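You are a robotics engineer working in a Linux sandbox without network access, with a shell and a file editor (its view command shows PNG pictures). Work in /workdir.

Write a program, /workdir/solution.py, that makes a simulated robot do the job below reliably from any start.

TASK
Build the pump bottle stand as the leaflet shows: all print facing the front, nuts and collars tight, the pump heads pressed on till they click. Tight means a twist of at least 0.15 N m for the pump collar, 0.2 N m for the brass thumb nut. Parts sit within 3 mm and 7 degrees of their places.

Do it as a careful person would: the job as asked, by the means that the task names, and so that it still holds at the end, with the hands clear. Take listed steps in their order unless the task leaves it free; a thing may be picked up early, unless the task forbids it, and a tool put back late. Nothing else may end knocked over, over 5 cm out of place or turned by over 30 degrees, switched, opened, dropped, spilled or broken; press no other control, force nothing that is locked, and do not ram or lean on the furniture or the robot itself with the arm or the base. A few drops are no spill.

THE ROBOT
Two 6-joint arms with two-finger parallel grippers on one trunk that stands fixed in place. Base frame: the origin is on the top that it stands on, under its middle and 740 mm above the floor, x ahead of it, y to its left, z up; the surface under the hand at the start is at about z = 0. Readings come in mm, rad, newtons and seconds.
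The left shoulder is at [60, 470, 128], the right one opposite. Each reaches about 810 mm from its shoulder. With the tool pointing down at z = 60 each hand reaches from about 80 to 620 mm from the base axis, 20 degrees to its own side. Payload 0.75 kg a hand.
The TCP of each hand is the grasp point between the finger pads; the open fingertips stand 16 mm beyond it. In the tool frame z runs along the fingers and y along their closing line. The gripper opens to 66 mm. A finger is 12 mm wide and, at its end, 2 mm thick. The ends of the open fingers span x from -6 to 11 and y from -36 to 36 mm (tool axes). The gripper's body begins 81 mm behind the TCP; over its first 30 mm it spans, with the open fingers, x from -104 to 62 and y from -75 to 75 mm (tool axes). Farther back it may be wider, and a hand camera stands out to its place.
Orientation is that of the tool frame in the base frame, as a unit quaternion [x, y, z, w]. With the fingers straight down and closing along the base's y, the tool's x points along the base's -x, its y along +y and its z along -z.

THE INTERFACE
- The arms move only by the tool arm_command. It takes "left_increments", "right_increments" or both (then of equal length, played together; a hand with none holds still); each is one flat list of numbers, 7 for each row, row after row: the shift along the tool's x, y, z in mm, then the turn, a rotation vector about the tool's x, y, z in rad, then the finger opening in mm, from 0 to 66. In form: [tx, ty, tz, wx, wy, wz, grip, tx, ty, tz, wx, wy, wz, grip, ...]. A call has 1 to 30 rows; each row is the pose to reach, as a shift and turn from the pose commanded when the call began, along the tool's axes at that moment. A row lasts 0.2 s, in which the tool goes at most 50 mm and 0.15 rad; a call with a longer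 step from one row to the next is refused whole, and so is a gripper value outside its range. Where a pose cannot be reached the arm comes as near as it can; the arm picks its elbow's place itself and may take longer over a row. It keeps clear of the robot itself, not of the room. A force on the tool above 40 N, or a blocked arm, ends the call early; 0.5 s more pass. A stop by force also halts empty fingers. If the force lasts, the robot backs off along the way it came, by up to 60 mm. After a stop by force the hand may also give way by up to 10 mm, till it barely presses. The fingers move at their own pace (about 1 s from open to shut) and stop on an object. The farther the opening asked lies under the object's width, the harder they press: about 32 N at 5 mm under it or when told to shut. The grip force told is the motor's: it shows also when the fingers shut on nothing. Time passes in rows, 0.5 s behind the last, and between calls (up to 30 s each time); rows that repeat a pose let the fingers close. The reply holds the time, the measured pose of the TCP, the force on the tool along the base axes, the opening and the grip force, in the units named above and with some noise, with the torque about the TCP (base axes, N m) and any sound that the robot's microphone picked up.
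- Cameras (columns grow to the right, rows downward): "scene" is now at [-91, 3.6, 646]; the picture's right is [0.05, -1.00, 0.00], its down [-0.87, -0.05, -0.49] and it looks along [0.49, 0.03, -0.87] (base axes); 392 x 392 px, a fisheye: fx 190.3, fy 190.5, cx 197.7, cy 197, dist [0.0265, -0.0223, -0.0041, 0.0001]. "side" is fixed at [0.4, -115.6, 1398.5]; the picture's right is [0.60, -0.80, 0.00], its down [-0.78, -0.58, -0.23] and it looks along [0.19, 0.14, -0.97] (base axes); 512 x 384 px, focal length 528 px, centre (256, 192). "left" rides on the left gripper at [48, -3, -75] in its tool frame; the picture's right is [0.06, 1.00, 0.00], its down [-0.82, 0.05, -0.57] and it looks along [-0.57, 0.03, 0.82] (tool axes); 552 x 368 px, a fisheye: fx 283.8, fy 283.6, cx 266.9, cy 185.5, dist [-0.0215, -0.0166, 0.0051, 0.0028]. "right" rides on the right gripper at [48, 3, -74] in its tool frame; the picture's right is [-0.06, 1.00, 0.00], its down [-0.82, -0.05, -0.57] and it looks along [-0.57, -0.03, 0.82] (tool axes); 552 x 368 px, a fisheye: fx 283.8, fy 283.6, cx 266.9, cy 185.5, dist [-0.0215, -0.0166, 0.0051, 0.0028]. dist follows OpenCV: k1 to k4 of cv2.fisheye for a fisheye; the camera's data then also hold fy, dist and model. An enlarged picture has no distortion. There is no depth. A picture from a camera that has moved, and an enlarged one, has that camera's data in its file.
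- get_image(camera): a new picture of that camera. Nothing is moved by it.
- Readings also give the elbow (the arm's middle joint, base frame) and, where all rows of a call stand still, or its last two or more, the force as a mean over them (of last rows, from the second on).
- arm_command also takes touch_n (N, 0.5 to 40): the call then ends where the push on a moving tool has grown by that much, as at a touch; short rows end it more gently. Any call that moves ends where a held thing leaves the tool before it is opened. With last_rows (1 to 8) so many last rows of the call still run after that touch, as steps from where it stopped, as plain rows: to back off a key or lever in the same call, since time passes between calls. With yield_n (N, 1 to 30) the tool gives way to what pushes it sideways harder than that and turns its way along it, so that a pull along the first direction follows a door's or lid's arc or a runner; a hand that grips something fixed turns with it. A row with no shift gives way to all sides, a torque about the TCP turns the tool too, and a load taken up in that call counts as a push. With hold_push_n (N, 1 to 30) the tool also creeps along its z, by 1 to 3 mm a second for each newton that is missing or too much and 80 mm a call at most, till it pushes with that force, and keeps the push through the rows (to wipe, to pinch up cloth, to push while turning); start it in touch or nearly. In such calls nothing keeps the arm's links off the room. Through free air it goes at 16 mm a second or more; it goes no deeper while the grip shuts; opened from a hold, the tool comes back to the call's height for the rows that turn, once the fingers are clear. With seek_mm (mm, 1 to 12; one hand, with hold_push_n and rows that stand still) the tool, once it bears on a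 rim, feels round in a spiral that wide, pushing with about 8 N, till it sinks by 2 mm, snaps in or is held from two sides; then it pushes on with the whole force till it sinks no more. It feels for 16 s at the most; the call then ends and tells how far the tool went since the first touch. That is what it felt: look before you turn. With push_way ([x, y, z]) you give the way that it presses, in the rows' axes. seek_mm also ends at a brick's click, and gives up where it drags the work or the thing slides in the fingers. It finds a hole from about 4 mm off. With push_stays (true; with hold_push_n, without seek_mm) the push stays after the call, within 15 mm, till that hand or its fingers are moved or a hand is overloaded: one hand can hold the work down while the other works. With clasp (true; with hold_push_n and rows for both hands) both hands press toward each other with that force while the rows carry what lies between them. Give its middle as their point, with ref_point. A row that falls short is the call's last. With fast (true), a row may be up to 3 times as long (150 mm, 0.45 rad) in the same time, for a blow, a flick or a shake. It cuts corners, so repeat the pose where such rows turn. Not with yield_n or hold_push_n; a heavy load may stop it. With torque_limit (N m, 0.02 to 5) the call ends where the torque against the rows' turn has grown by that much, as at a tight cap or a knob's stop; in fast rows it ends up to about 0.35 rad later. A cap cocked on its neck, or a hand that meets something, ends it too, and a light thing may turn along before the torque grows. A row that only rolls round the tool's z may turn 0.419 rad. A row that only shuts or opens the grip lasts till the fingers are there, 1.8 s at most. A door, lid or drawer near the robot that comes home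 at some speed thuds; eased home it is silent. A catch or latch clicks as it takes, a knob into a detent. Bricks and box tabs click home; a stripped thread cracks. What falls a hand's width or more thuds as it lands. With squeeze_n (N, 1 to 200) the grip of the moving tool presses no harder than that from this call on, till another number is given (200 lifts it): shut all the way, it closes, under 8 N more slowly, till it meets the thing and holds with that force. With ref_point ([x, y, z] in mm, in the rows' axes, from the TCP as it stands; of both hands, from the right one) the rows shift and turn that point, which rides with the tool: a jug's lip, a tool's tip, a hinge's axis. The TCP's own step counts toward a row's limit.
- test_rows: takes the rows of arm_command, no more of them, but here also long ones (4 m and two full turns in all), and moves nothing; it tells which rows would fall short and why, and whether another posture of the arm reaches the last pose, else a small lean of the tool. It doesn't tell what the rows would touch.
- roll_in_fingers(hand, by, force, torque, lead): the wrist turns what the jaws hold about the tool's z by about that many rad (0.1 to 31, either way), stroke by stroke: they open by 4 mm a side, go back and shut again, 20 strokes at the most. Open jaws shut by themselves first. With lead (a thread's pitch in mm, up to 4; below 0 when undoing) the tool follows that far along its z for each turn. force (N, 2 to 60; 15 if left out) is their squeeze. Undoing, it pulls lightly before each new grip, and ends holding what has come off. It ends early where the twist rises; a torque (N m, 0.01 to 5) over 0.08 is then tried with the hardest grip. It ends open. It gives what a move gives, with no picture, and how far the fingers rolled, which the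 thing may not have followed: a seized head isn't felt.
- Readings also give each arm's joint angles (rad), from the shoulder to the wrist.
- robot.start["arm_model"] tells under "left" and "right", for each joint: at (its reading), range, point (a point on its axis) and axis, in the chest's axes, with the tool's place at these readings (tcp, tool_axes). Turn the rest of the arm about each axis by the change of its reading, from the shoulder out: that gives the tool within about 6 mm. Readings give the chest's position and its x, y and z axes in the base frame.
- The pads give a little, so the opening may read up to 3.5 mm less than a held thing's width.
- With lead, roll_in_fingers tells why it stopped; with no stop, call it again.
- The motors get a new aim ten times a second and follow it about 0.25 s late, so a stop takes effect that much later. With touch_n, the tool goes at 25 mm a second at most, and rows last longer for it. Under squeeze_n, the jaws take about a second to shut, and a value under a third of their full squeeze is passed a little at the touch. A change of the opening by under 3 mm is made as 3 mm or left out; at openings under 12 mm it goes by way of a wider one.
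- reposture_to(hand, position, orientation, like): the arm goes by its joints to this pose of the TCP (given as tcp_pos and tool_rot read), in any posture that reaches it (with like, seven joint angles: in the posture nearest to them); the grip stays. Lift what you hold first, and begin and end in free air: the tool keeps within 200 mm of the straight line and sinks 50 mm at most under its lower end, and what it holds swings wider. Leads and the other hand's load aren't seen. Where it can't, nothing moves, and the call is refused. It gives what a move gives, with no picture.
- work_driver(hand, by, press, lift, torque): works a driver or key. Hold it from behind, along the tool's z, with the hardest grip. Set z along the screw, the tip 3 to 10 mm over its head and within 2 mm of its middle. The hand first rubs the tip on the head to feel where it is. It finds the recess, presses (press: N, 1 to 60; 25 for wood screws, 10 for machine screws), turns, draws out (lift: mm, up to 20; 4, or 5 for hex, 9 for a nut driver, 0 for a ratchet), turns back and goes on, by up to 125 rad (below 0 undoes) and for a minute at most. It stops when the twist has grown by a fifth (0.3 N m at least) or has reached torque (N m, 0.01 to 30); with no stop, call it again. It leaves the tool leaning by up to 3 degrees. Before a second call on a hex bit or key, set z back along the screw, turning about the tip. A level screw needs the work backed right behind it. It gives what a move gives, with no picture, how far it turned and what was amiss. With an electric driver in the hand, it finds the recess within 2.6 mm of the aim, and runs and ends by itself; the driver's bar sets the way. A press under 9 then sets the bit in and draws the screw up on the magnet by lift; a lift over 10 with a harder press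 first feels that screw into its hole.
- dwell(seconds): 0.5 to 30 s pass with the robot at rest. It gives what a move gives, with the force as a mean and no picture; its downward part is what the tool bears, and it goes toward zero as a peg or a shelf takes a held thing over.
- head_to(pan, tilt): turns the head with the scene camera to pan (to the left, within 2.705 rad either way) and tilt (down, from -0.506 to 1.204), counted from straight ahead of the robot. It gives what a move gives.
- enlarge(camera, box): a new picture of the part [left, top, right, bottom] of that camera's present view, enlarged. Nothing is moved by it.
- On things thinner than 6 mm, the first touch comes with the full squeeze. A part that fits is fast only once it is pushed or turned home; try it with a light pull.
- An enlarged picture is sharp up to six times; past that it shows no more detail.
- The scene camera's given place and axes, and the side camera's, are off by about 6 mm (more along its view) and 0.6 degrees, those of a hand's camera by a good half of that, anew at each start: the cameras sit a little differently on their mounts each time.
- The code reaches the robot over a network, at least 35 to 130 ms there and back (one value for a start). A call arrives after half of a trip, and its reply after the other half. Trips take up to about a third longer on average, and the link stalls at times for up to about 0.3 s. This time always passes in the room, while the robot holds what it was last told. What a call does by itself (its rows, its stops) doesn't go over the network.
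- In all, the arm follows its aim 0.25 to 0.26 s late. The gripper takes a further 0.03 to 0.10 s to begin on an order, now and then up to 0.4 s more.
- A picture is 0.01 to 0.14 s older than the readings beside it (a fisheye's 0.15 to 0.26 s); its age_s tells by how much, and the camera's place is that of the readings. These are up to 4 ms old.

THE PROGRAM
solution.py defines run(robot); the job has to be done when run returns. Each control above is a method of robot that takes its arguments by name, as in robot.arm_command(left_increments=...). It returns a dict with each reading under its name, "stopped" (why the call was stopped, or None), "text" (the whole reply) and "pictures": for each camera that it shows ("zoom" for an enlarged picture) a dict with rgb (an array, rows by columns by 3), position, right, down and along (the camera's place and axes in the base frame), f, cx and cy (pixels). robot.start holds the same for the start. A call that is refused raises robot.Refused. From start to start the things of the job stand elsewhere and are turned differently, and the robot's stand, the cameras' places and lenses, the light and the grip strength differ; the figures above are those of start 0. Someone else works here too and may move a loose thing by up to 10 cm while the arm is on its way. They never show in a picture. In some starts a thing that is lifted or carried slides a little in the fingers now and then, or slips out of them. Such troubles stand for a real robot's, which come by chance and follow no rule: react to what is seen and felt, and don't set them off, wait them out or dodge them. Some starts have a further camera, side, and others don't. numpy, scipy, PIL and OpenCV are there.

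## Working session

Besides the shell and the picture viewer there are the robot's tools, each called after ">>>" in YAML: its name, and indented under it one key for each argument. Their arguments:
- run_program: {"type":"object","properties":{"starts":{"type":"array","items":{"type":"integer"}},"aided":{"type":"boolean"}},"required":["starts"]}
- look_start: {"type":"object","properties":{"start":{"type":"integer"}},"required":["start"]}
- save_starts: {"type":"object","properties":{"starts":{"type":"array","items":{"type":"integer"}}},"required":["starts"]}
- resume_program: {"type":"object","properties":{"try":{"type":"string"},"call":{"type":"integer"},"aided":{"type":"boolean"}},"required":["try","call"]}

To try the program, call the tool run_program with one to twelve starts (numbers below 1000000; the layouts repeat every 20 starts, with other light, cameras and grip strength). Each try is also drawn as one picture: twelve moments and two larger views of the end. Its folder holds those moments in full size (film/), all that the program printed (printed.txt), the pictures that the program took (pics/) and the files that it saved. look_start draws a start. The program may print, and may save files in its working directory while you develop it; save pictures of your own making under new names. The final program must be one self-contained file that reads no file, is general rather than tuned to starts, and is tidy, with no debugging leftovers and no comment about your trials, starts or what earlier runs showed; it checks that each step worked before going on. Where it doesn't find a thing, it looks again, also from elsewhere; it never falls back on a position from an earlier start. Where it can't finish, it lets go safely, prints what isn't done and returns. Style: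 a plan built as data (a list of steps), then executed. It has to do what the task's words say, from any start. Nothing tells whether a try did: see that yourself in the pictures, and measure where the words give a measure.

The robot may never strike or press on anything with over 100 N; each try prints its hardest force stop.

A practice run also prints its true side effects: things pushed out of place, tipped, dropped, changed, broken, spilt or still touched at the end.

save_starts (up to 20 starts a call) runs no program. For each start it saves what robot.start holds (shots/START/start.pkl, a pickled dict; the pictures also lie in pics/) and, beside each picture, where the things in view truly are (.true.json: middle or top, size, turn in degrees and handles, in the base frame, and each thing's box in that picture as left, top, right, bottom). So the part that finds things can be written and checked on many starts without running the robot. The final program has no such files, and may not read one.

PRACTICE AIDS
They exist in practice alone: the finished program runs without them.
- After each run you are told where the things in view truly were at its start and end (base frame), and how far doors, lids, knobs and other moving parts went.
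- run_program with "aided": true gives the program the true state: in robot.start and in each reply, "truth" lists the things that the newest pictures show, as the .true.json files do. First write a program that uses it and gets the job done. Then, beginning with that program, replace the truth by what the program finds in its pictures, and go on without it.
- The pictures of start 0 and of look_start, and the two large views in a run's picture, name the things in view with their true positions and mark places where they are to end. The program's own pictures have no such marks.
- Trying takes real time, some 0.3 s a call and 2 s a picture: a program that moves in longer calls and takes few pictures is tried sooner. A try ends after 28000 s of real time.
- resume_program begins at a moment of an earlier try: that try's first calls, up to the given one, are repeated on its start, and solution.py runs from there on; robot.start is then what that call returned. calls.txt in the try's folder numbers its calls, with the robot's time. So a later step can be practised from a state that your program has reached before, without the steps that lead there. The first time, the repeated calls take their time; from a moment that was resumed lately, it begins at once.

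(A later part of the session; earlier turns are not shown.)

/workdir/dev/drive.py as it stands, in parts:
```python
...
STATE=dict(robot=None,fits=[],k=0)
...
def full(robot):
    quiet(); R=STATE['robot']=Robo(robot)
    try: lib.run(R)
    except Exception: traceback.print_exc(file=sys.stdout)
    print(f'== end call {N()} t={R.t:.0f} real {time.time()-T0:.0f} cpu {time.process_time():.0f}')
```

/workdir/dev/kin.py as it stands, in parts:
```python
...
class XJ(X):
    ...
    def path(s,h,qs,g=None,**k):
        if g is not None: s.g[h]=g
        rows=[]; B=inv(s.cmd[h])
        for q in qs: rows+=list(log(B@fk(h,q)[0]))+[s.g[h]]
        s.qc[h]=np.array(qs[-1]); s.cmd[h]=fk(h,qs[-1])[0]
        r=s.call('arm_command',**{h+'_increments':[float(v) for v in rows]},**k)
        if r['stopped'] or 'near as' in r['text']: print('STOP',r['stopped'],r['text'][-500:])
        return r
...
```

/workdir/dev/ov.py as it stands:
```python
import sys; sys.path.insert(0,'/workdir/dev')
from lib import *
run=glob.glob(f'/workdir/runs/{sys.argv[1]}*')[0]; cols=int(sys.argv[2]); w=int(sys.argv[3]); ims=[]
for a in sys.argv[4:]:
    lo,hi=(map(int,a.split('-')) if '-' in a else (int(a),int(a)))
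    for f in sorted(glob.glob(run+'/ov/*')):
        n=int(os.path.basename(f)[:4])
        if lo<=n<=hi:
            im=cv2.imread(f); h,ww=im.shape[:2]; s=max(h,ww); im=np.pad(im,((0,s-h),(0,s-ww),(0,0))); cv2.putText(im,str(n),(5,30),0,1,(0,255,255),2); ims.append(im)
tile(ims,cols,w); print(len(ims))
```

View /workdir/pics/t.png

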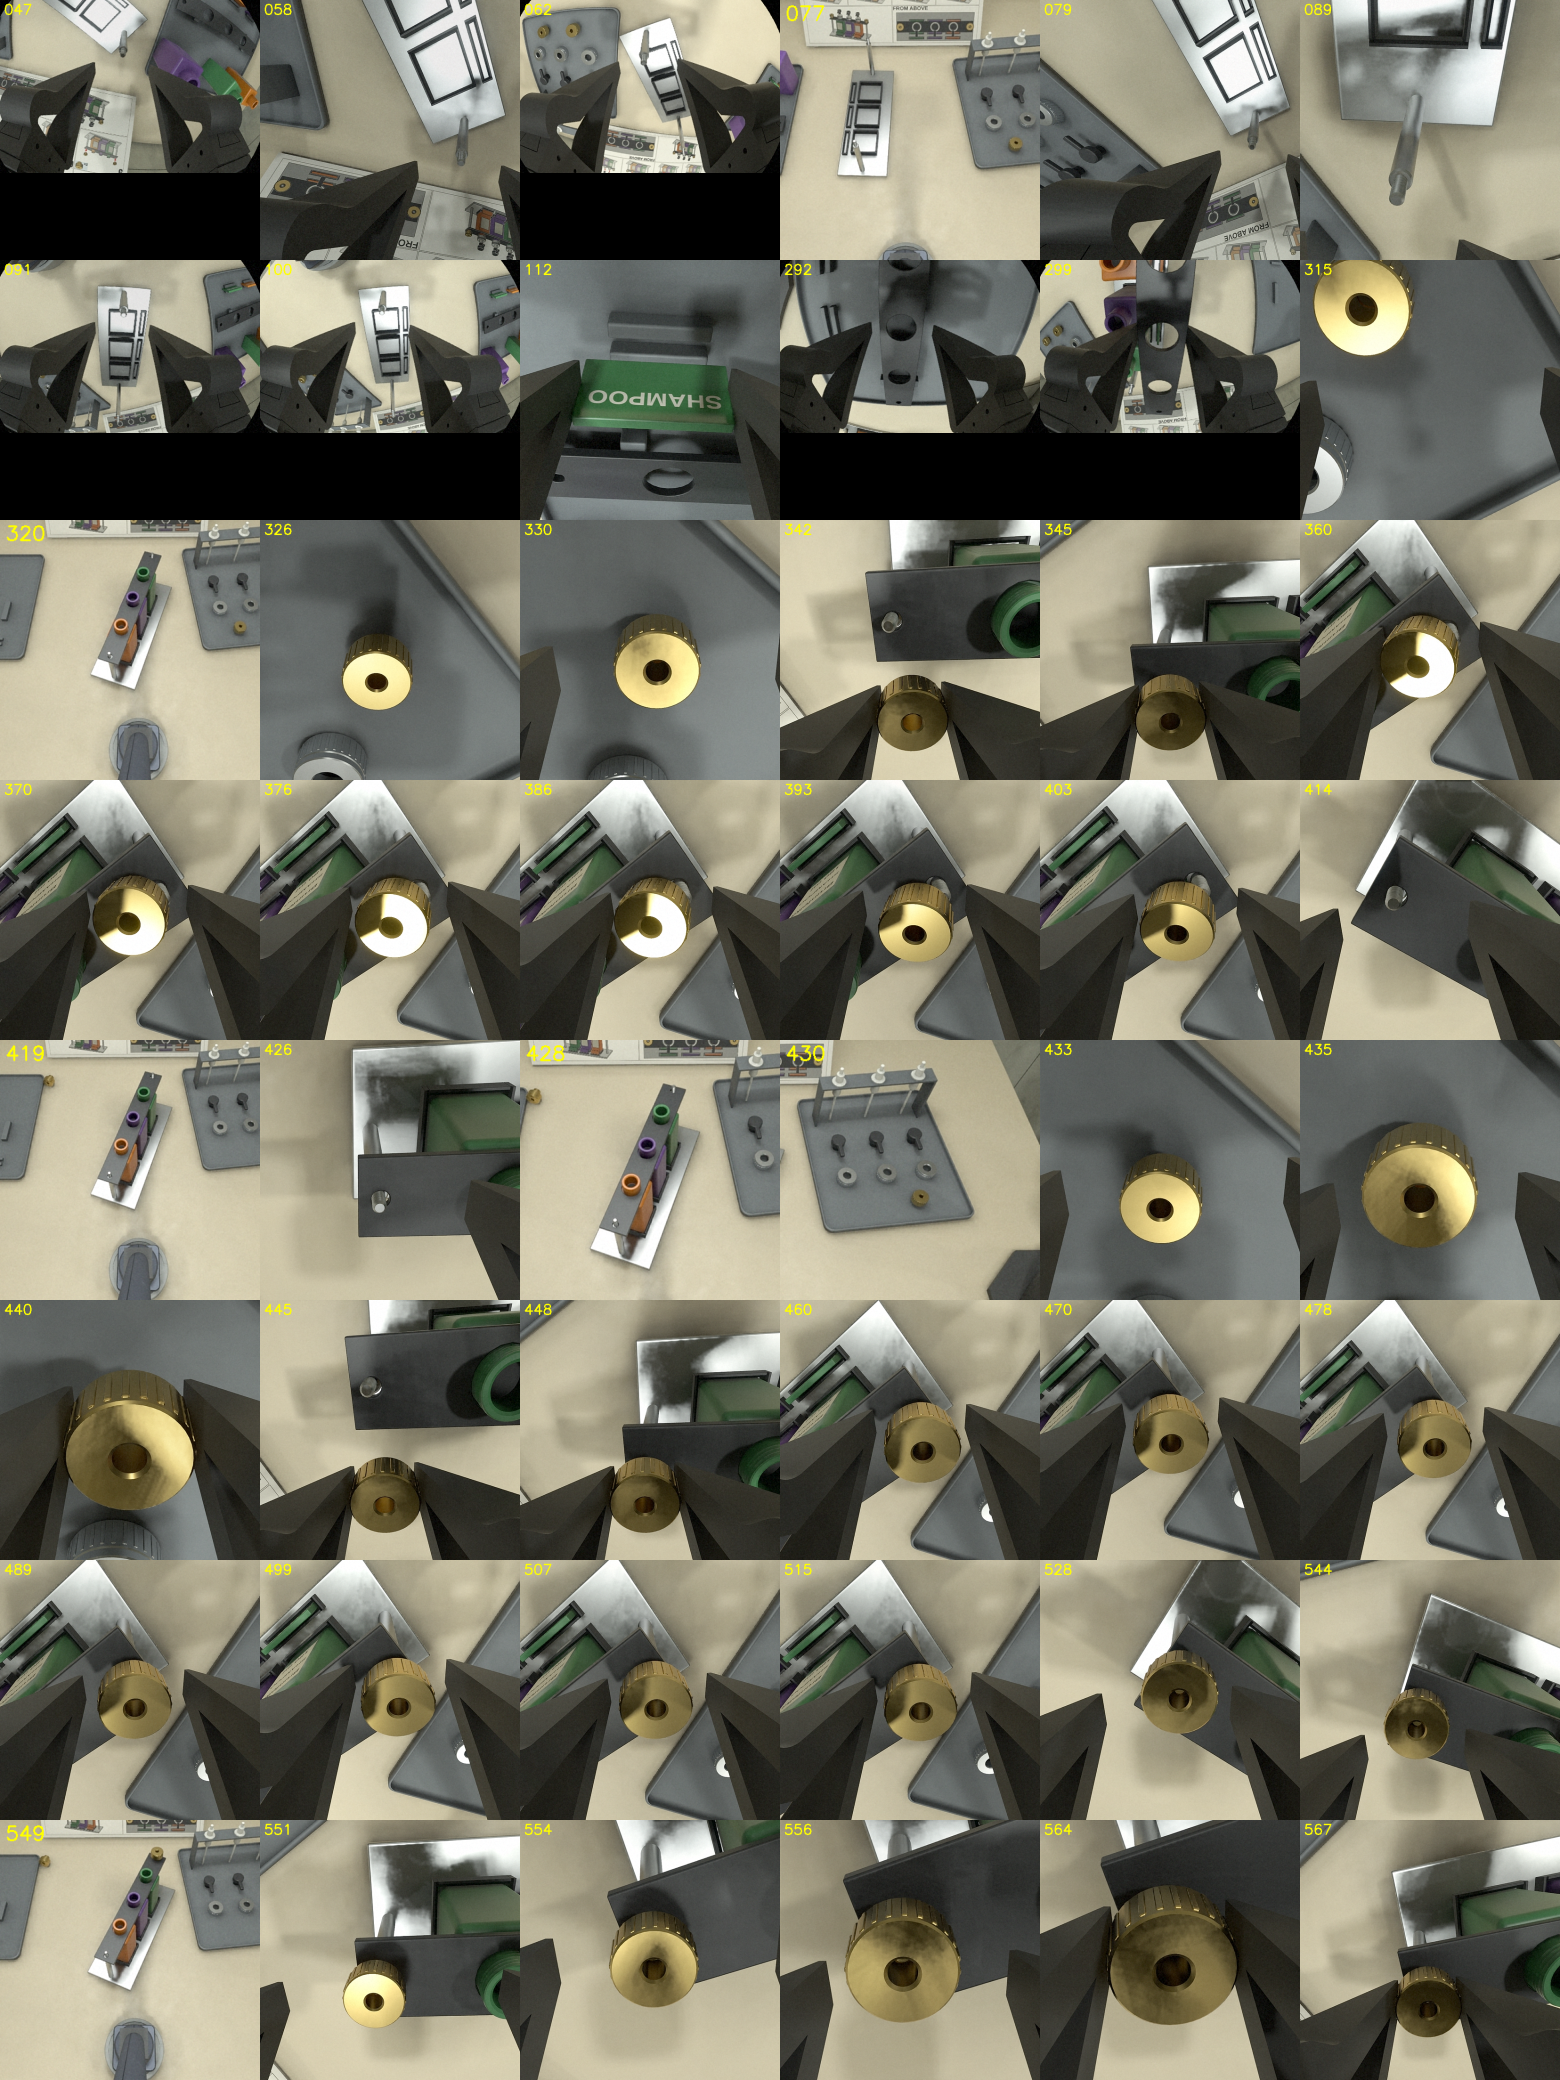

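```bash
cd /workdir; cat > solution.py <<'E'
import sys; sys.path.insert(0,'/workdir/dev')
import drive
def run(robot):
    s=[t for t in robot.start['truth'] if 'stand' in t['name']][0]['centre']
    drive.STATE['stop']=1 if abs(s[0]-307)<2 or abs(s[0]-297)<2 else 10
    drive.full(robot)
E
```

```text
(no output)
```

>>> run_program:
  starts: [1001,1004,1002,1005]
  aided: true

```text
start 1001: the program ran to its end; ended at 1042 s after 535 calls; force stops 0; side effects: none; picture: runs/055_start1001/film.png
truly, at the start (base frame, mm): bottle stand middle [326.0, 76.0, 62.0], turned -119.0 degrees; shampoo bottle middle [400.0, 385.0, 65.0], turned 72.0 degrees; shampoo sign middle [217.0, 309.0, 17.0], turned -90.0 degrees; pump body middle [440.0, -150.0, 72.0], turned -90.0 degrees; conditioner bottle middle [396.0, 267.0, 65.0], turned 171.0 degrees; conditioner sign middle [218.0, 449.0, 17.0], turned -90.0 degrees; pump body middle [440.0, -220.0, 72.0], turned -90.0 degrees; body wash bottle middle [393.0, 462.0, 65.0], turned -90.0 degrees; body wash sign middle [218.0, 379.0, 17.0], turned -90.0 degrees; pump body middle [440.0, -290.0, 72.0], turned -90.0 degrees; locking bar middle [293.0, 379.0, 18.0], turned -90.0 degrees; pump collar middle [305.0, -150.0, 13.0], turned -90.0 degrees; pump head middle [364.0, -150.0, 17.0], turned -90.0 degrees; pump collar middle [305.0, -220.0, 13.0], turned -90.0 degrees; pump head middle [364.0, -220.0, 17.0], turned -90.0 degrees; pump collar middle [305.0, -290.0, 13.0], turned -90.0 degrees
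truly, at the end (base frame, mm): bottle stand middle [243.0, 0.0, 62.0], turned 160.0 degrees; shampoo bottle middle [302.0, -20.0, 69.0], turned 161.0 degrees; shampoo sign middle [314.0, 16.0, 21.0], turned 160.0 degrees; pump body middle [428.0, -165.0, 72.0], turned -84.0 degrees; conditioner bottle middle [243.0, 1.0, 69.0], turned 160.0 degrees; conditioner sign middle [256.0, 36.0, 21.0], turned 161.0 degrees; pump body middle [434.0, -233.0, 72.0], turned -84.0 degrees; body wash bottle middle [185.0, 22.0, 69.0], turned 160.0 degrees; body wash sign middle [198.0, 57.0, 21.0], turned 161.0 degrees; pump body middle [441.0, -303.0, 72.0], turned -85.0 degrees; locking bar middle [243.0, 1.0, 110.0], turned -20.0 degrees; pump collar middle [294.0, -178.0, 13.0], turned -85.0 degrees; pump head middle [353.0, -172.0, 17.0], turned -84.0 degrees; pump collar middle [301.0, -248.0, 13.0], turned -85.0 degrees; pump head middle [360.0, -242.0, 17.0], turned -84.0 degrees; pump collar middle [307.0, -318.0, 13.0], turned -84.0 degrees

start 1004: the program ran to its end; ended at 1237 s after 623 calls; force stops 4, the hardest at 44 N; side effects: none; picture: runs/055_start1004/film.png
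truly, at the start (base frame, mm): bottle stand middle [288.0, 33.0, 62.0], turned -91.0 degrees; shampoo bottle middle [425.0, 325.0, 65.0], turned -90.0 degrees; shampoo sign middle [250.0, 255.0, 17.0], turned -90.0 degrees; pump body middle [440.0, -200.0, 72.0], turned -90.0 degrees; conditioner bottle middle [426.0, 261.0, 65.0], turned 22.0 degrees; conditioner sign middle [250.0, 395.0, 17.0], turned -90.0 degrees; pump body middle [440.0, -270.0, 72.0], turned -90.0 degrees; body wash bottle middle [425.0, 409.0, 65.0], turned -90.0 degrees; body wash sign middle [250.0, 325.0, 17.0], turned -90.0 degrees; pump body middle [440.0, -340.0, 72.0], turned -90.0 degrees; locking bar middle [325.0, 325.0, 18.0], turned -90.0 degrees; pump collar middle [305.0, -200.0, 13.0], turned -90.0 degrees; pump head middle [364.0, -200.0, 17.0], turned -90.0 degrees; pump collar middle [305.0, -270.0, 13.0], turned -90.0 degrees; pump head middle [364.0, -270.0, 17.0], turned -90.0 degrees; pump collar middle [305.0, -340.0, 13.0], turned -90.0 degrees
truly, at the end (base frame, mm): bottle stand middle [236.0, 0.0, 62.0], turned 160.0 degrees; shampoo bottle middle [294.0, -22.0, 69.0], turned 160.0 degrees; shampoo sign middle [307.0, 14.0, 21.0], turned 160.0 degrees; pump body middle [441.0, -199.0, 72.0], turned -90.0 degrees; conditioner bottle middle [236.0, 0.0, 69.0], turned 159.0 degrees; conditioner sign middle [249.0, 35.0, 21.0], turned 160.0 degrees; pump body middle [441.0, -269.0, 72.0], turned -90.0 degrees; body wash bottle middle [177.0, 21.0, 69.0], turned 160.0 degrees; body wash sign middle [191.0, 58.0, 21.0], turned 160.0 degrees; pump body middle [441.0, -339.0, 72.0], turned -90.0 degrees; locking bar middle [235.0, 1.0, 110.0], turned -20.0 degrees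; pump collar middle [306.0, -199.0, 13.0], turned -90.0 degrees; pump head middle [366.0, -199.0, 17.0], turned -90.0 degrees; pump collar middle [306.0, -269.0, 13.0], turned -90.0 degrees; pump head middle [365.0, -269.0, 17.0], turned -90.0 degrees; pump collar middle [306.0, -339.0, 13.0], turned -90.0 degrees

start 1002: the program ran to its end; ended at 247 s after 107 calls; force stops 0; side effects: none; picture: runs/055_start1002/film.png
truly, at the start (base frame, mm): bottle stand middle [307.0, -96.0, 62.0], turned -93.0 degrees; shampoo bottle middle [396.0, 245.0, 65.0], turned -83.0 degrees; shampoo sign middle [232.0, 153.0, 17.0], turned -83.0 degrees; pump body middle [440.0, -300.0, 72.0], turned -90.0 degrees; conditioner bottle middle [389.0, 177.0, 65.0], turned -83.0 degrees; conditioner sign middle [214.0, 292.0, 17.0], turned -83.0 degrees; pump body middle [440.0, -370.0, 72.0], turned -90.0 degrees; body wash bottle middle [386.0, 328.0, 65.0], turned -83.0 degrees; body wash sign middle [223.0, 223.0, 17.0], turned -83.0 degrees; pump body middle [440.0, -440.0, 72.0], turned -90.0 degrees; locking bar middle [297.0, 232.0, 18.0], turned -83.0 degrees; pump collar middle [305.0, -300.0, 13.0], turned -90.0 degrees; pump head middle [364.0, -300.0, 17.0], turned -90.0 degrees; pump collar middle [305.0, -370.0, 13.0], turned -90.0 degrees; pump head middle [364.0, -370.0, 17.0], turned -90.0 degrees; pump collar middle [305.0, -440.0, 13.0], turned -90.0 degrees
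truly, at the end (base frame, mm): bottle stand middle [247.0, 2.0, 62.0], turned 160.0 degrees; shampoo bottle middle [396.0, 245.0, 65.0], turned -83.0 degrees; shampoo sign middle [232.0, 153.0, 17.0], turned -83.0 degrees; pump body middle [440.0, -300.0, 72.0], turned -90.0 degrees; conditioner bottle middle [389.0, 177.0, 65.0], turned -83.0 degrees; conditioner sign middle [214.0, 292.0, 17.0], turned -83.0 degrees; pump body middle [440.0, -370.0, 72.0], turned -90.0 degrees; body wash bottle middle [386.0, 328.0, 65.0], turned -83.0 degrees; body wash sign middle [223.0, 223.0, 17.0], turned -83.0 degrees; pump body middle [440.0, -440.0, 72.0], turned -90.0 degrees; locking bar middle [297.0, 232.0, 18.0], turned -83.0 degrees; pump collar middle [305.0, -300.0, 13.0], turned -90.0 degrees; pump head middle [364.0, -300.0, 17.0], turned -90.0 degrees; pump collar middle [305.0, -370.0, 13.0], turned -90.0 degrees; pump head middle [364.0, -370.0, 17.0], turned -90.0 degrees; pump collar middle [305.0, -440.0, 13.0], turned -90.0 degrees

start 1005: the program ran to its end; ended at 272 s after 120 calls; force stops 1, the hardest at 40 N; side effects: none; picture: runs/055_start1005/film.png
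truly, at the start (base frame, mm): bottle stand middle [297.0, 18.0, 62.0], turned -61.0 degrees; shampoo bottle middle [408.0, 341.0, 65.0], turned -71.0 degrees; shampoo sign middle [223.0, 253.0, 17.0], turned -88.0 degrees; pump body middle [440.0, -200.0, 72.0], turned -90.0 degrees; conditioner bottle middle [398.0, 245.0, 65.0], turned -88.0 degrees; conditioner sign middle [218.0, 393.0, 17.0], turned -88.0 degrees; pump body middle [440.0, -270.0, 72.0], turned -90.0 degrees; body wash bottle middle [393.0, 413.0, 65.0], turned -88.0 degrees; body wash sign middle [220.0, 323.0, 17.0], turned -88.0 degrees; pump body middle [440.0, -340.0, 72.0], turned -90.0 degrees; locking bar middle [295.0, 326.0, 18.0], turned -88.0 degrees; pump collar middle [305.0, -200.0, 13.0], turned -90.0 degrees; pump head middle [364.0, -200.0, 17.0], turned -90.0 degrees; pump collar middle [305.0, -270.0, 13.0], turned -90.0 degrees; pump head middle [364.0, -270.0, 17.0], turned -90.0 degrees; pump collar middle [305.0, -340.0, 13.0], turned -90.0 degrees
truly, at the end (base frame, mm): bottle stand middle [240.0, 10.0, 62.0], turned 159.0 degrees; shampoo bottle middle [408.0, 341.0, 65.0], turned -71.0 degrees; shampoo sign middle [223.0, 253.0, 17.0], turned -88.0 degrees; pump body middle [440.0, -200.0, 72.0], turned -90.0 degrees; conditioner bottle middle [398.0, 245.0, 65.0], turned -88.0 degrees; conditioner sign middle [218.0, 393.0, 17.0], turned -88.0 degrees; pump body middle [440.0, -270.0, 72.0], turned -90.0 degrees; body wash bottle middle [393.0, 413.0, 65.0], turned -88.0 degrees; body wash sign middle [220.0, 323.0, 17.0], turned -88.0 degrees; pump body middle [440.0, -340.0, 72.0], turned -90.0 degrees; locking bar middle [295.0, 326.0, 18.0], turned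 -88.0 degrees; pump collar middle [305.0, -200.0, 13.0], turned -90.0 degrees; pump head middle [364.0, -200.0, 17.0], turned -90.0 degrees; pump collar middle [305.0, -270.0, 13.0], turned -90.0 degrees; pump head middle [364.0, -270.0, 17.0], turned -90.0 degrees; pump collar middle [305.0, -340.0, 13.0], turned -90.0 degrees
```

```bash
cd /workdir/runs; for r in 055_start1001 055_start1004 055_start1002 055_start1005; do echo "#### $r"; grep -v '^   \|^==' $r/log.txt | cut -c1-250; grep -n '\] !' $r/log.txt | grep -iv 'torque\|click\|snap' | cut -c1-260; done; echo; awk '/^== 7/,/^== 9/' 055_start1001/log.txt | cut -c1-190 | grep -v 'grip \|settle' | head -60
```

```text
#### 055_start1001
left thumb nut: the left thumb nut is not where it was seen
!! recover [289] [('left', 49.0, None), ('right', 43.4, None)] 
Not done: shampoo pump body, conditioner pump body, body wash pump body, shampoo pump collar, conditioner pump collar, body wash pump collar, shampoo pump head, conditioner pump head, body wash pump head
#### 055_start1004
right thumb nut: the right arm was stopped while lining up
!! recover [422] [('left', 49.0, None), ('right', 37.4, None)] 
right thumb nut: the right arm was stopped while lining up
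!! recover [444] [('left', 49.0, None), ('right', 36.8, None)] 
right thumb nut: the right arm was stopped while lining up
!! recover [466] [('left', 49.0, None), ('right', 37.0, None)] 
right thumb nut: the right arm was stopped while lining up
!! recover [490] [('left', 49.0, None), ('right', 37.0, None)] 
Not done: shampoo pump body, conditioner pump body, body wash pump body, shampoo pump collar, conditioner pump collar, body wash pump collar, shampoo pump head, conditioner pump head, body wash pump head
241:   [422] ! stops so far: 1, the hardest at 40 N | stopped in row 1 (right hand): the force on the tool passed its limit at 40 N (the readings are from after the stop); the commanded pose is now the measured one
260:   [444] ! stops so far: 2, the hardest at 40 N | stopped in row 1 (right hand): the force on the tool passed its limit at 40 N (the readings are from after the stop); the commanded pose is now the measured one
279:   [466] ! stops so far: 3, the hardest at 41 N | stopped in row 1 (right hand): the force on the tool passed its limit at 41 N (the readings are from after the stop); the commanded pose is now the measured one
298:   [490] ! stops so far: 4, the hardest at 44 N | stopped in row 1 (right hand): the force on the tool passed its limit at 44 N (the readings are from after the stop); the commanded pose is now the measured one
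#### 055_start1002
Not done: shampoo sign, conditioner sign, body wash sign, shampoo bottle, conditioner bottle, body wash bottle, locking bar, left thumb nut, right thumb nut, shampoo pump body, conditioner pump body, body wash pump body, shampoo pump collar, conditio
#### 055_start1005
stand: the left arm was stopped on its way
!! recover [75] [('left', 10.2, None), ('right', 43.7, None)] bottle stand [272.0, -30.0, 62.0] y-168.0 t0
Not done: shampoo sign, conditioner sign, body wash sign, shampoo bottle, conditioner bottle, body wash bottle, locking bar, left thumb nut, right thumb nut, shampoo pump body, conditioner pump body, body wash pump body, shampoo pump collar, conditio
34:   [75] ! stops so far: 1, the hardest at 40 N | stopped in row 17 (left hand): the force on the tool passed its limit at 40 N (the readings are from after the stop); the commanded pose is now the measured one

== 7 locking bar call 257 t=511 real 717 cpu 119
   [261] see locking bar: ok 0.97 s1.1 d=[-0.6  1.6 -0.3] [0.1 0.1 0.1]
   [263] see locking bar: ok 0.97 s0.5 d=[-0.1  0.2  0. ] [-0.  -0.  -0.1]
   [272] see locking bar (held): ok 0.98 s0.2 d=[-0.1  0.   0.1] [-0.1 -0.1  0. ]
   [275] see locking bar (held): ok 0.93 s0.3 d=[-0. -0. -0.] [ 0.1  0.  -0. ]
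   [276] see stand: ok 0.95 s1.2 d=[-0.1  0.4 -0.2] [ 0.1  0.1 -0.1]
   [278] see locking bar (held): ok 0.96 s0.3 d=[ 0.1  0.  -0. ] [-0.  0.  0.]
   [279] see stand: ok 0.92 s2.3 d=[ 0.   0.2 -0.3] [-0.   0.2 -0.2]
   [280] sink True [0.12 0.15 5.57] [-0.2  0.   1.3]
   [284] see stand: ok 0.95 s1.4 d=[-0.1  0.3 -0.1] [-0.1  0.   0.1]
   [284] see locking bar: ok 0.87/0.88 s3.0 d=[ 0.4 -0.2 -6.5] [-0.3 -0.   0.3]
   [284] CONFIRM locking bar True [ 0.4 -0.2 -0.9] tilt 0.3 yaw 0.3 | locking bar [247.0, 10.0, 111.0] y-19.0 t0 | bottle stand [248.0, 9.0, 62.0] y160.0 t0
== 8 left thumb nut call 284 t=555 real 775 cpu 125
   [289] see left thumb nut: FAIL 0.01/0.17 s2.7 d=[ 12.8 -17.6  -0.4] [-0.1  0.  -0. ]
left thumb nut: the left thumb nut is not where it was seen
!! recover [289] [('left', 49.0, None), ('right', 43.4, None)] 
   [294] recovered False None |  | bottle stand [248.0, 9.0, 62.0] y160.0 t0
   [297] spot shampoo pump body (array([ 422.97, -169.62,  103.25]), 0, 1)
   [297] spot conditioner pump body (array([ 428.73, -237.97,  103.25]), 0, 1)
   [297] spot body wash pump body (array([ 435.58, -308.14,  103.33]), 0, 0)
   [297] spot rack (array([ 426.58, -237.5 ,    0.18]), 95, 0)
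   [297] spot left thumb nut (array([ 240.87, -295.29,    4.84]), 0, 1)
   [297] spot right thumb nut (array([ 234.12, -216.53,    3.37]), 0, 0)
   [297] spot shampoo pump head (array([ 355.53, -174.01,    4.06]), -84, 0)
   [297] spot conditioner pump head (array([ 368.27, -313.19,    4.36]), -84, 0)
   [297] spot body wash pump head (array([ 361.93, -243.3 ,    4.18]), -84, 0)
   [297] spot shampoo pump collar (array([ 286.35, -181.1 ,    2.64]), 0, 0)
   [297] spot conditioner pump collar (array([ 298.38, -320.46,    4.27]), 0, 1)
   [297] spot body wash pump collar (array([ 292.75, -250.73,    2.91]), 0, 0)
   [299] identify left thumb nut True 5s 2:0.93 2:0.93 178:0.74 93:0.71 92:0.60 57:0.59 56:0.57 56:0.55 -> [ 247.41 -294.79    0.73] tilt 2 axis [ 0.03 -0.01  1.  ]
   [303] see left thumb nut: ok 0.99 s2.1 d=[-0.1  0.5  0.8] [ 0.3  0.1 -0. ]
   [305] see left thumb nut: ok 0.98 s3.0 d=[ 0.3 -0.9  1. ] [-0.1 -0.1 -0. ]
   [309] see left thumb nut (held): ok 0.97 s0.6 d=[-0.2 -0.   0.6] [-0.2  0.2 -0. ]
   [312] see left thumb nut (held): ok 0.96 s0.5 d=[0.  0.1 0.1] [ 0.1 -0.1  0. ]
   [313] see stand: ok 0.80/0.81 s4.2 d=[-4.6 -3.1 -0.1] [-0.2  0.1 -0.2]
   [315] see left thumb nut (held): ok 0.90 s0.4 d=[-0.  -0.1 -0.1] [-0.  0. -0.]
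   [316] see stand: ok 0.61 s1.8 d=[ 0.4 -0.8 -0.1] [-0.  -0.2  0. ]
   [320] sink True [-2.46 -0.25  5.18] [-4.3 -5.7  5.5]
   [327] see stand: ok 0.78/0.60 s2.3 d=[0.4 1.6 1. ] [0.2 0.1 0.1]
   [327] see left thumb nut: ok 0.96 s4.2 d=[-2.9  0.9  1.5] [ 0.  -1.7 -0. ]
   [336] see stand: ok 0.80/0.79 s2.5 d=[0.2 1.2 0. ] [ 0.2  0.  -0.2]
   [336] see left thumb nut: ok 0.97 s1.4 d=[-0.2  0.3 -1. ] [-0.1 -0.1 -0. ]
   [347] see stand: ok 0.79/0.81 s2.9 d=[-1.1  1.   0.1] [ 0.1 -0.1 -0.4]
   [347] see left thumb nut: ok 0.96 s2.8 d=[ 0.6  0.3 -0.6] [ 0.1  0.4 -0. ]
   [357] see stand: ok 0.87/0.87 s2.7 d=[-1.3  0.2 -0. ] [ 0.1 -0.1 -0.5]
   [357] see left thumb nut: ok 0.95 s2.0 d=[-0.5  0.  -0.8] [-0.  -0.2  0. ]
   [366] see stand: ok 0.78/0.77 s2.0 d=[-1.1 -0.   0.2] [ 0.1 -0.  -0.2]
   [366] see left thumb nut: ok 0.97 s2.9 d=[ 0.7  0.1 -0.7] [-0.1  0.3 -0. ]
   [374] see stand: ok 0.79/0.79 s1.9 d=[-0.2  1.1  0.1] [ 0.1 -0.1 -0.2]
   [374] see left thumb nut: ok 0.96 s0.9 d=[ 0.2  0.1 -0.9] [ 0. -0. -0.]
   [382] see stand: ok 0.80/0.80 s1.5 d=[-0.4  0.5  0.1] [ 0.1 -0.  -0.2]
   [382] see left thumb nut: ok 0.96 s1.9 d=[ 0.5 -0.  -0.9] [ 0.1  0.1 -0. ]
   [387] ! stopped in row 15 (right hand): the torque grew by the amount asked; the commanded pose is now the measured one
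   [393] see stand: ok 0.93 s3.1 d=[2.1 1.8 1.4] [ 0.2 -0.2  0.1]
   [393] see left thumb nut: ok 0.97 s5.9 d=[-1.3 -1.3 -0.9] [ 0.1 -0.7  0.1]
   [403] TWISTS left thumb nut True [0.08 0.16 0.25 0.27 0.31]
      lag [1.1 1.2 1.3 2.  2.1] open [23.7 23.5 23.5 23.5 23.7] force [ 2.7  3.  -1.4] [6.4 6.3 0.6]
   [407] see stand: ok 0.84/0.88 s2.3 d=[ 0.8  1.6 -0.1] [ 0.1 -0.1 -0. ]
   [407] see left thumb nut: ok 0.96 s1.4 d=[-0.4 -0.   0.3] [-0.3 -0.1  0. ]
   [407] CONFIRM left thumb nut True [-2.5  0.8 -0.8] tilt 1.8 yaw 0.0 |  | bottle stand [249.0, 4.0, 62.0] y158.0 t0
```

```bash
cd /workdir; python dev/ov.py 055_start1001 4 400 313 316 327 357 393 407; sed -n 1,36p runs/055_start1001/log.txt | cut -c1-170; echo; sed -n 222,262p runs/055_start1004/log.txt | cut -c1-200; echo; sed -n 20,40p runs/055_start1005/log.txt | cut -c1-200
```

```text
10
== 0 stand call 0 t=0 real 0 cpu 1
   [10] see stand: ok 1.00 s1.7 d=[10.6 17.8  3.9] [ 2.6  0.4 -0.5]
   [12] see stand: ok 0.98 s1.3 d=[ 0.7 -0.7 -0.3] [-0.4  0.3  0.2]
   [14] see stand: ok 0.96 s0.9 d=[ 0.2 -0.4  0.4] [-0.1 -0.2 -0. ]
   [16] see stand: ok 0.96 s0.9 d=[-0.5  0.5  0.2] [0.1 0.2 0. ]
   [18] see stand: ok 0.99 s0.6 d=[-0.5 -0.   0.1] [-0.   0.1  0. ]
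   [23] see stand: ok 0.85 s1.6 d=[ 9.4 -5.7  0.1] [-1.7 -0.8 -3.1]
   [25] see stand: ok 0.80 s3.7 d=[-1.8 -0.4  3.9] [-0.6  0.5 -0.2]
   [27] see stand: ok 0.87 s3.0 d=[-1.2  0.9  2.5] [-0.3  0.3 -0.1]
   [29] see stand: ok 0.77 s4.1 d=[-1.7  0.9  0.8] [-0.3 -0.  -0.6]
   [31] see stand: ok 0.88 s3.2 d=[ 0.7  0.9 -2.8] [-0.1 -0.4  0.1]
   [33] drag [320.99  73.58] -120 -118.0 [399.99  49.95]
   [35] see stand: ok 0.98 s1.0 d=[-0.5 -0.3 -0.7] [-0.1  0.  -0.1]
   [36] settle True 2 calls miss [ 1.8  0.1 -0. ] -> [ 1.2 -0.1  2.6] 0.4deg strain 4.3
   [39] grip 0 -> 9.8 force 26.7
   [44] grip 44 -> 43.4 force 0.1
   [46] see stand: ok 0.99 s2.1 d=[-15.4   2.3   0.1] [ 0.1 -0.  -2.8]
   [46] drag [318.85 -14.82] -145 118.0 [174.12  76.08]
   [49] see stand: ok 0.87/0.89 s3.0 d=[ 3.   2.  -2.2] [-0.2 -0.5 -0.4]
   [50] settle True 0 calls miss [0.7 0.8 0.4] -> [0.7 0.8 0.4] 0.4deg strain 1.0
   [51] grip 0 -> 9.6 force 26.7
   [57] grip 44 -> 43.4 force 0.1
   [59] see stand: ok 0.91 s4.7 d=[-9.4 -9.9 -2.8] [-0.2 -0.6  2.4]
   [59] drag [301.63  77.7 ] 179 -118.0 [355.88 -32.36]
   [62] see stand: ok 0.99 s1.8 d=[ 2.4 -0.9  0.5] [-0.  -0.1 -0.5]
   [63] settle True 0 calls miss [-1.3 -0.1  2.3] -> [-1.3 -0.1  2.3] 0.3deg strain 2.8
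   [64] grip 0 -> 9.8 force 26.9
   [68] grip 44 -> 43.8 force 0.1
   [70] see stand: ok 0.96 s0.9 d=[-0.6  2.2 -0.4] [-0.   0.1  1. ]
   [70] drag [251.59  22.51] 152 118.0 [134.12  48.36]
   [72] see stand: ok 0.93 s1.6 d=[ 1.5 -1.3 -0. ] [ 0.   0.  -0.1]
   [73] settle True 0 calls miss [ 0.3  0.2 -1. ] -> [ 0.3  0.2 -1. ] 0.3deg strain 1.0
   [74] grip 0 -> 9.8 force 27.3
   [80] grip 44 -> 43.7 force 0.1
   [82] see stand: ok 0.97 s0.6 d=[-0.1  0.1  0.1] [0.  0.1 0.1]
== 1 shampoo sign call 82 t=197 real 263 cpu 46

   [394] grip 0 -> 23.7 force 15.8
   [394] regrip gap -1.8 [-0.06 -0.25 24.64] stand [243.   5.] 158.2
   [395] ! stopped in row 16 (right hand): the torque grew by the amount asked; the commanded pose is now the measured one
   [397] grip 37 -> 36.8 force 0.1
   [401] see stand: ok 0.79/0.80 s4.6 d=[-2.   2.  -3.2] [ 0.3  0.4 -0.6]
   [401] see left thumb nut: ok 0.93 s2.3 d=[ 0.2 -0.3  2.7] [-0.4  0.   0. ]
   [402] settle True 0 calls miss [ 0.3 -0.1 -0.8] -> [ 0.3 -0.1 -0.8] 0.1deg strain 0.7
   [403] grip 0 -> 23.5 force 31.6
   [403] regrip gap 0.8 [ 3.23  0.53 22.42] stand [242.   5.] 157.7
   [407] TWISTS left thumb nut True [0.12 0.19 0.26 0.3 ]
      lag [1.3 1.9 2.  2.6] open [23.5 23.4 23.4 23.5] force [3.4 2.6 6.4] [4.2 4.4 7.6]
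   [409] grip 37 -> 37.4 force 0.1
   [411] see stand: ok 0.83/0.91 s1.4 d=[0.9 1.3 0.4] [-0.2 -0.   0.5]
   [411] see left thumb nut: ok 0.98 s2.4 d=[-0.9 -0.2 -0.5] [-0.1 -0.2  0. ]
   [411] CONFIRM left thumb nut True [-1.   0.9  0.3] tilt 0.7 yaw 0.0 |  | bottle stand [239.0, 3.0, 62.0] y158.0 t0
== 9 right thumb nut call 411 t=836 real 1207 cpu 173
   [415] see right thumb nut: ok 0.95 s2.1 d=[ 3.2  0.6 -0.3] [-0.   0.1 -0.1]
   [417] see right thumb nut: ok 0.97 s0.8 d=[-0.3 -0.2  0. ] [-0.1 -0.   0. ]
   [417] settle True 0 calls miss [ 0.1  0.6 -0.6] -> [ 0.1  0.6 -0.6] 0.4deg strain 1.0
   [422] ! stops so far: 1, the hardest at 40 N | stopped in row 1 (right hand): the force on the tool passed its limit at 40 N (the readings are from after the stop); the commanded pose is now the me
right thumb nut: the right arm was stopped while lining up
!! recover [422] [('left', 49.0, None), ('right', 37.4, None)] 
   [428] recovered False None |  | bottle stand [239.0, 3.0, 62.0] y158.0 t0
   [431] spot shampoo pump body (array([ 447.38, -273.72,  103.33]), 0, 1)
   [431] spot conditioner pump body (array([ 447.72, -202.94,  104.44]), 0, 0)
   [431] spot body wash pump body (array([ 446.62, -344.08,  103.59]), 0, 0)
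   [431] spot rack (array([ 442.99, -271.37,    1.36]), 89, 1)
   [431] spot right thumb nut (array([ 236.51, -291.55,    4.44]), 0, 0)
   [431] spot shampoo pump head (array([ 379.5 , -201.41,    3.98]), -90, 0)
   [431] spot conditioner pump head (array([ 378.74, -271.32,    4.25]), -104, 0)
   [431] spot body wash pump head (array([ 378.36, -341.4 ,    4.18]), -90, 0)
   [431] spot shampoo pump collar (array([ 309.41, -201.13,    3.36]), 0, 0)
   [431] spot conditioner pump collar (array([ 309.54, -271.58,    2.54]), 0, 0)
   [431] spot body wash pump collar (array([ 307.96, -340.73,    4.79]), 0, 1)
   [433] identify right thumb nut True 5s 1:0.91 0:0.91 177:0.68 54:0.55 52:0.54 54:0.54 95:0.51 95:0.48 -> [ 239.2  -290.98    3.83] tilt 0 axis [ 0.01 -0.01  1.  ]
   [437] see right thumb nut: ok 0.98 s0.7 d=[-0.4  0.1 -0. ] [ 0.   0.2 -0. ]
   [439] see right thumb nut: ok 0.98 s1.3 d=[-0.4 -0.4  0.1] [-0.2 -0.1 -0. ]
   [439] settle True 0 calls miss [-0.3  0.7  0.2] -> [-0.3  0.7  0.2] 0.3deg strain 1.1
   [444] ! stops so far: 2, the hardest at 40 N | stopped in row 1 (right hand): the force on the tool passed its limit at 40 N (the readings are from after the stop); the commanded pose is now the me
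right thumb nut: the right arm was stopped while lining up
!! recover [444] [('left', 49.0, None), ('right', 36.8, None)] 

   [51] settle True 2 calls miss [ 1.   1.5 -2.2] -> [ 1.6  0.5 -0.7] 0.1deg strain 3.7
   [54] grip 0 -> 9.7 force 31.0
   [57] grip 44 -> 43.7 force 0.1
   [59] see stand: ok 0.97 s0.8 d=[-3.8  0.8 -0.5] [-0.1  0.1  0.3]
   [59] drag [304.4  14.2] -113 118.0 [175.74 -34.87]
   [62] see stand: ok 0.93 s0.7 d=[-0.4  0.6 -0.3] [ 0.  -0.1 -0. ]
   [63] settle True 0 calls miss [ 0.  -0.5 -1.9] -> [ 0.  -0.5 -1.9] 0.2deg strain 1.8
   [64] grip 0 -> 9.7 force 30.7
   [67] grip 44 -> 43.7 force 0.1
   [69] see stand: ok 0.91 s0.4 d=[ 2.6 -1.7  0.1] [-0.  -0.   0.5]
   [69] drag [258.4   43.37] -135 -118.0 [401.8  -13.14]
   [72] see stand: ok 0.97 s0.7 d=[ 0.3 -0.8  0.1] [-0.1 -0.1  0. ]
   [73] settle True 0 calls miss [ 0.6  0.6 -0.8] -> [ 0.6  0.6 -0.8] 0.4deg strain 1.1
   [74] grip 0 -> 9.7 force 30.7
   [75] ! stops so far: 1, the hardest at 40 N | stopped in row 17 (left hand): the force on the tool passed its limit at 40 N (the readings are from after the stop); the commanded pose is now the mea
stand: the left arm was stopped on its way
!! recover [75] [('left', 10.2, None), ('right', 43.7, None)] bottle stand [272.0, -30.0, 62.0] y-168.0 t0
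   [77] grip 22 -> 22.2 force 0.1
   [82] recovered [278.02 -33.24   0.  ] None | bottle stand [272.0, -30.0, 62.0] y-168.0 t0 | bottle stand [272.0, -30.0, 62.0] y-168.0 t0
   [82] drag [278.02 -33.24] -168 118.0 [174.12  49.01]
   [84] see stand: ok 0.93 s1.1 d=[ 0.2  0.4 -0.8] [ 0.2 -0.1 -0.1]
```

View /workdir/pics/t.png

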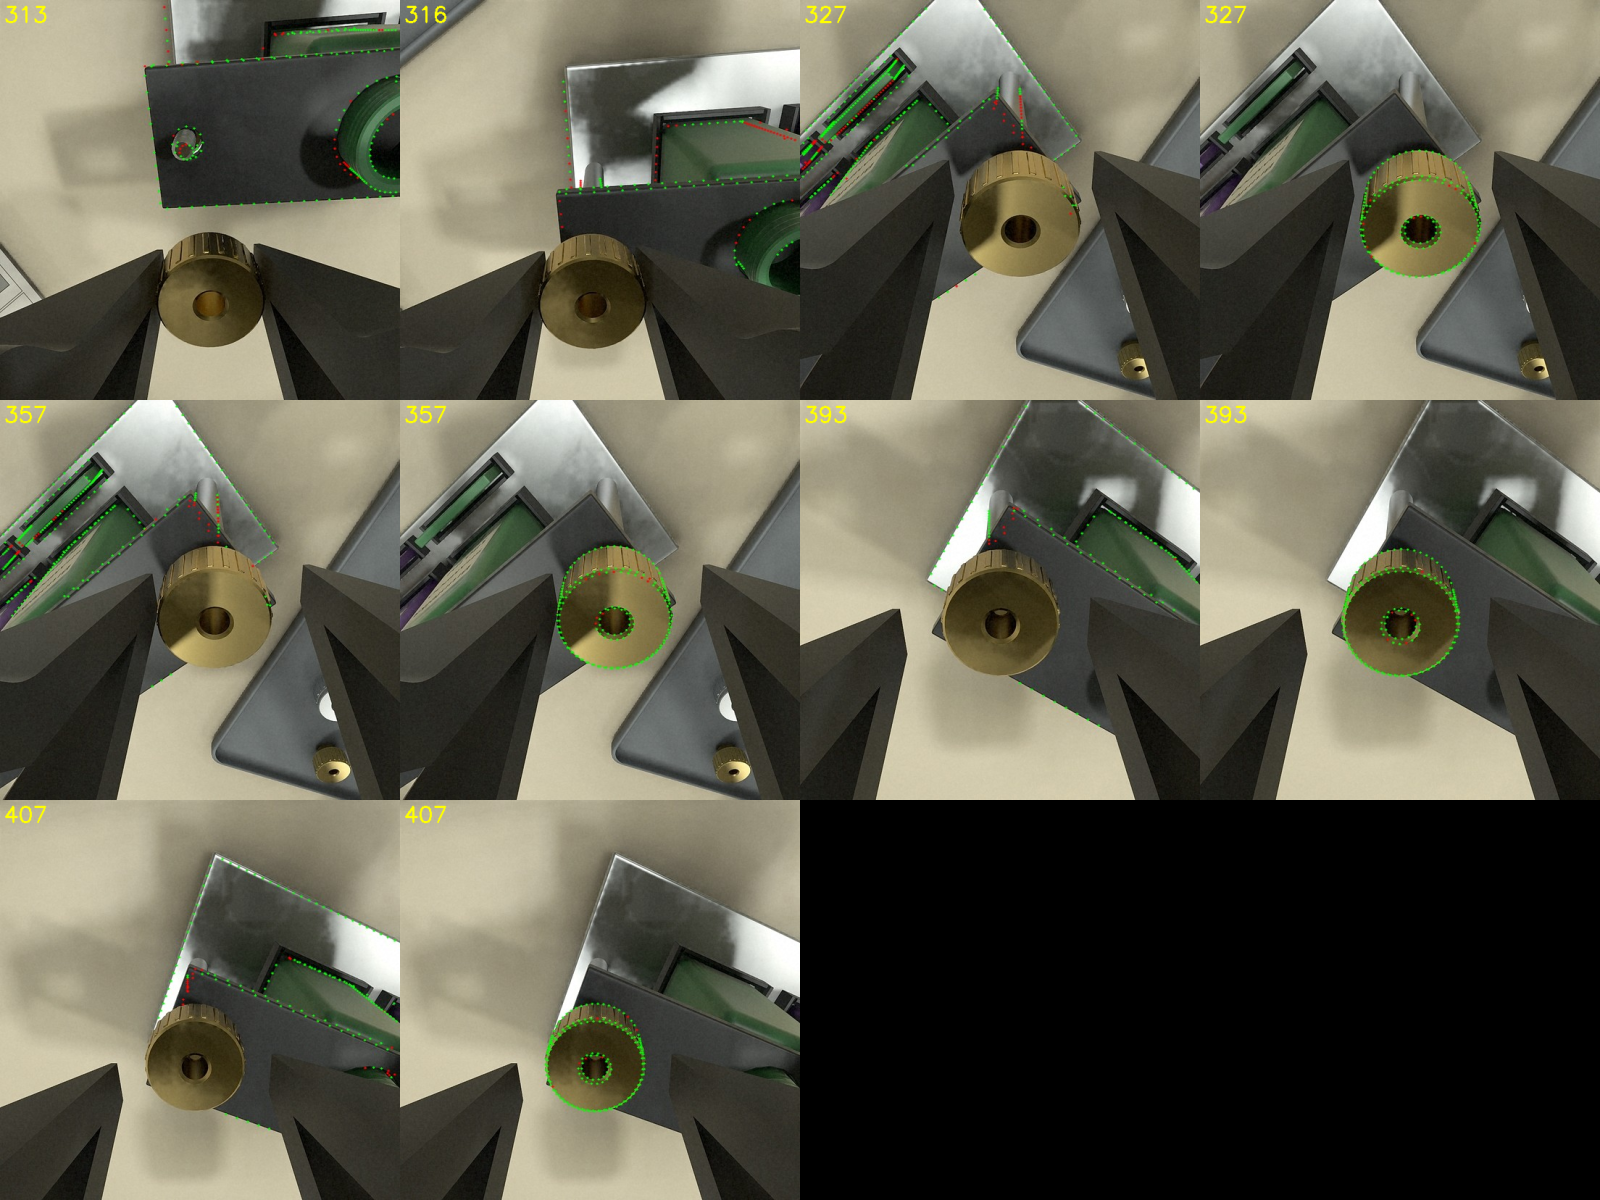

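```bash
cd /workdir; python dev/ov.py 055_start1001 2 800 23 25 27 29; ls runs/055_start1001/pics | head -40 | grep png | tr '\n' ' '; cat runs/055_start1001/pics/000_right.json; for r in runs/050* runs/055*; do echo $r $(grep 'see stand' $r/log.txt | head -10 | awk '{print $5 $6}'); done
```

```text
4
000_left.png 000_right.png 000_scene.png 000_side.png 002_scene.png 005_zoom.png 006_zoom.png 008_zoom.png 011_left.png 012_left.png 014_left.png 017_zoom.png 020_left.png 023_zoom.png 026_zoom.png 029_right.png 030_zoom.png 032_zoom.png 035_right.png 037_zoom.png {"position": [301.8, -58.5, 289.7], "right": [0.0573, 0.9983, -0.0118], "down": [0.8225, -0.0406, 0.5674], "along": [0.5659, -0.0421, -0.8234], "f": 283.8, "cx": 266.9, "cy": 185.5, "fy": 283.6, "dist": [-0.0215, -0.0166, 0.0051, 0.0028], "model": "fisheye", "age_s": 0.204}runs/050_start210 1.00s0.6 0.98s1.2 0.98s0.8 0.95s1.2 0.97s0.8 0.89s1.1 0.93s0.8 0.98s1.5 0.87s1.0 0.99s1.1
runs/050_start211 0.99s1.5 0.98s1.0 0.97s1.5 0.98s0.9 1.00s2.0 0.98s1.3 0.90s1.0 0.97s0.7 0.96s0.5 1.00s1.2
runs/050_start212 0.98s1.7 0.90s0.7 0.98s0.8 0.88s1.6 0.99s1.1 0.98s1.7 1.00s0.9 0.94s0.7 0.99s0.9 0.99s1.3
runs/050_start213 0.98s1.0 0.90s0.5 0.99s0.7 0.98s0.5 0.99s1.5 0.97s2.1 0.98s0.5 0.96s1.1 0.94s0.6 0.95s1.3
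runs/050_start214 1.00s1.2 0.99s2.8 0.94s1.0 0.94s1.8 0.95s0.9 0.99s1.7 0.91s1.2 0.96s1.1 0.93s0.9 0.99s0.9
runs/050_start215 1.00s1.1 0.99s2.4 0.96s0.9 0.96s1.5 0.97s0.8 0.98s2.4 0.91s1.2 0.94s0.9 0.92s1.3 0.98s1.6
runs/050_start216 1.00s1.7 1.00s1.3 0.96s1.2 0.86s1.2 0.99s0.9 0.98s2.2 0.99s1.1 0.96s1.5 0.99s0.9 0.99s1.2
runs/050_start217 0.86s1.0 0.97s1.4 0.94s1.5 0.85s0.8 0.86s1.2 0.97s2.0 0.97s1.3 0.93s0.8 0.93s1.9 0.89s0.6
runs/050_start218 0.99s2.4 1.00s1.7 1.00s0.9 0.98s1.6 1.00s1.1 0.99s1.0 0.89s0.7 0.97s0.6 0.99s0.7 0.99s1.6
runs/050_start219 0.88s2.3 0.90s3.5 0.99s1.8 0.87s1.4 0.97s1.1 0.99s2.1 0.99s1.7 0.95s1.0 0.94s1.5 0.97s0.5
runs/050_start224 0.98s1.9 1.00s2.5 0.96s1.0 0.95s1.8 0.94s1.0 1.00s2.6 0.95s0.7 0.90s0.8 0.93s1.2 0.96s1.3
runs/050_start228 0.98s2.7 0.99s1.4 0.99s1.7 0.98s0.9 0.97s0.9 0.99s1.6 0.97s1.1 0.97s0.7 0.82s1.3 0.98s1.2
runs/055_start1001 1.00s1.7 0.98s1.3 0.96s0.9 0.96s0.9 0.99s0.6 0.85s1.6 0.80s3.7 0.87s3.0 0.77s4.1 0.88s3.2
runs/055_start1002 0.94s1.4 0.94s2.4 0.97s1.6 0.92s0.9 0.95s1.0 0.97s1.3 0.96s1.4 0.95s1.4 0.89s0.8 0.96s0.9
runs/055_start1004 0.97s1.8 0.97s2.0 0.94s0.9 0.94s1.4 0.92s0.8 0.99s2.4 0.94s1.6 0.91s1.3 0.93s1.5 0.97s1.3
runs/055_start1005 0.98s2.9 0.99s1.3 0.96s0.5 0.92s0.6 0.97s0.8 1.00s1.9 0.97s2.0 0.93s0.9 0.92s1.5 0.95s0.7
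```

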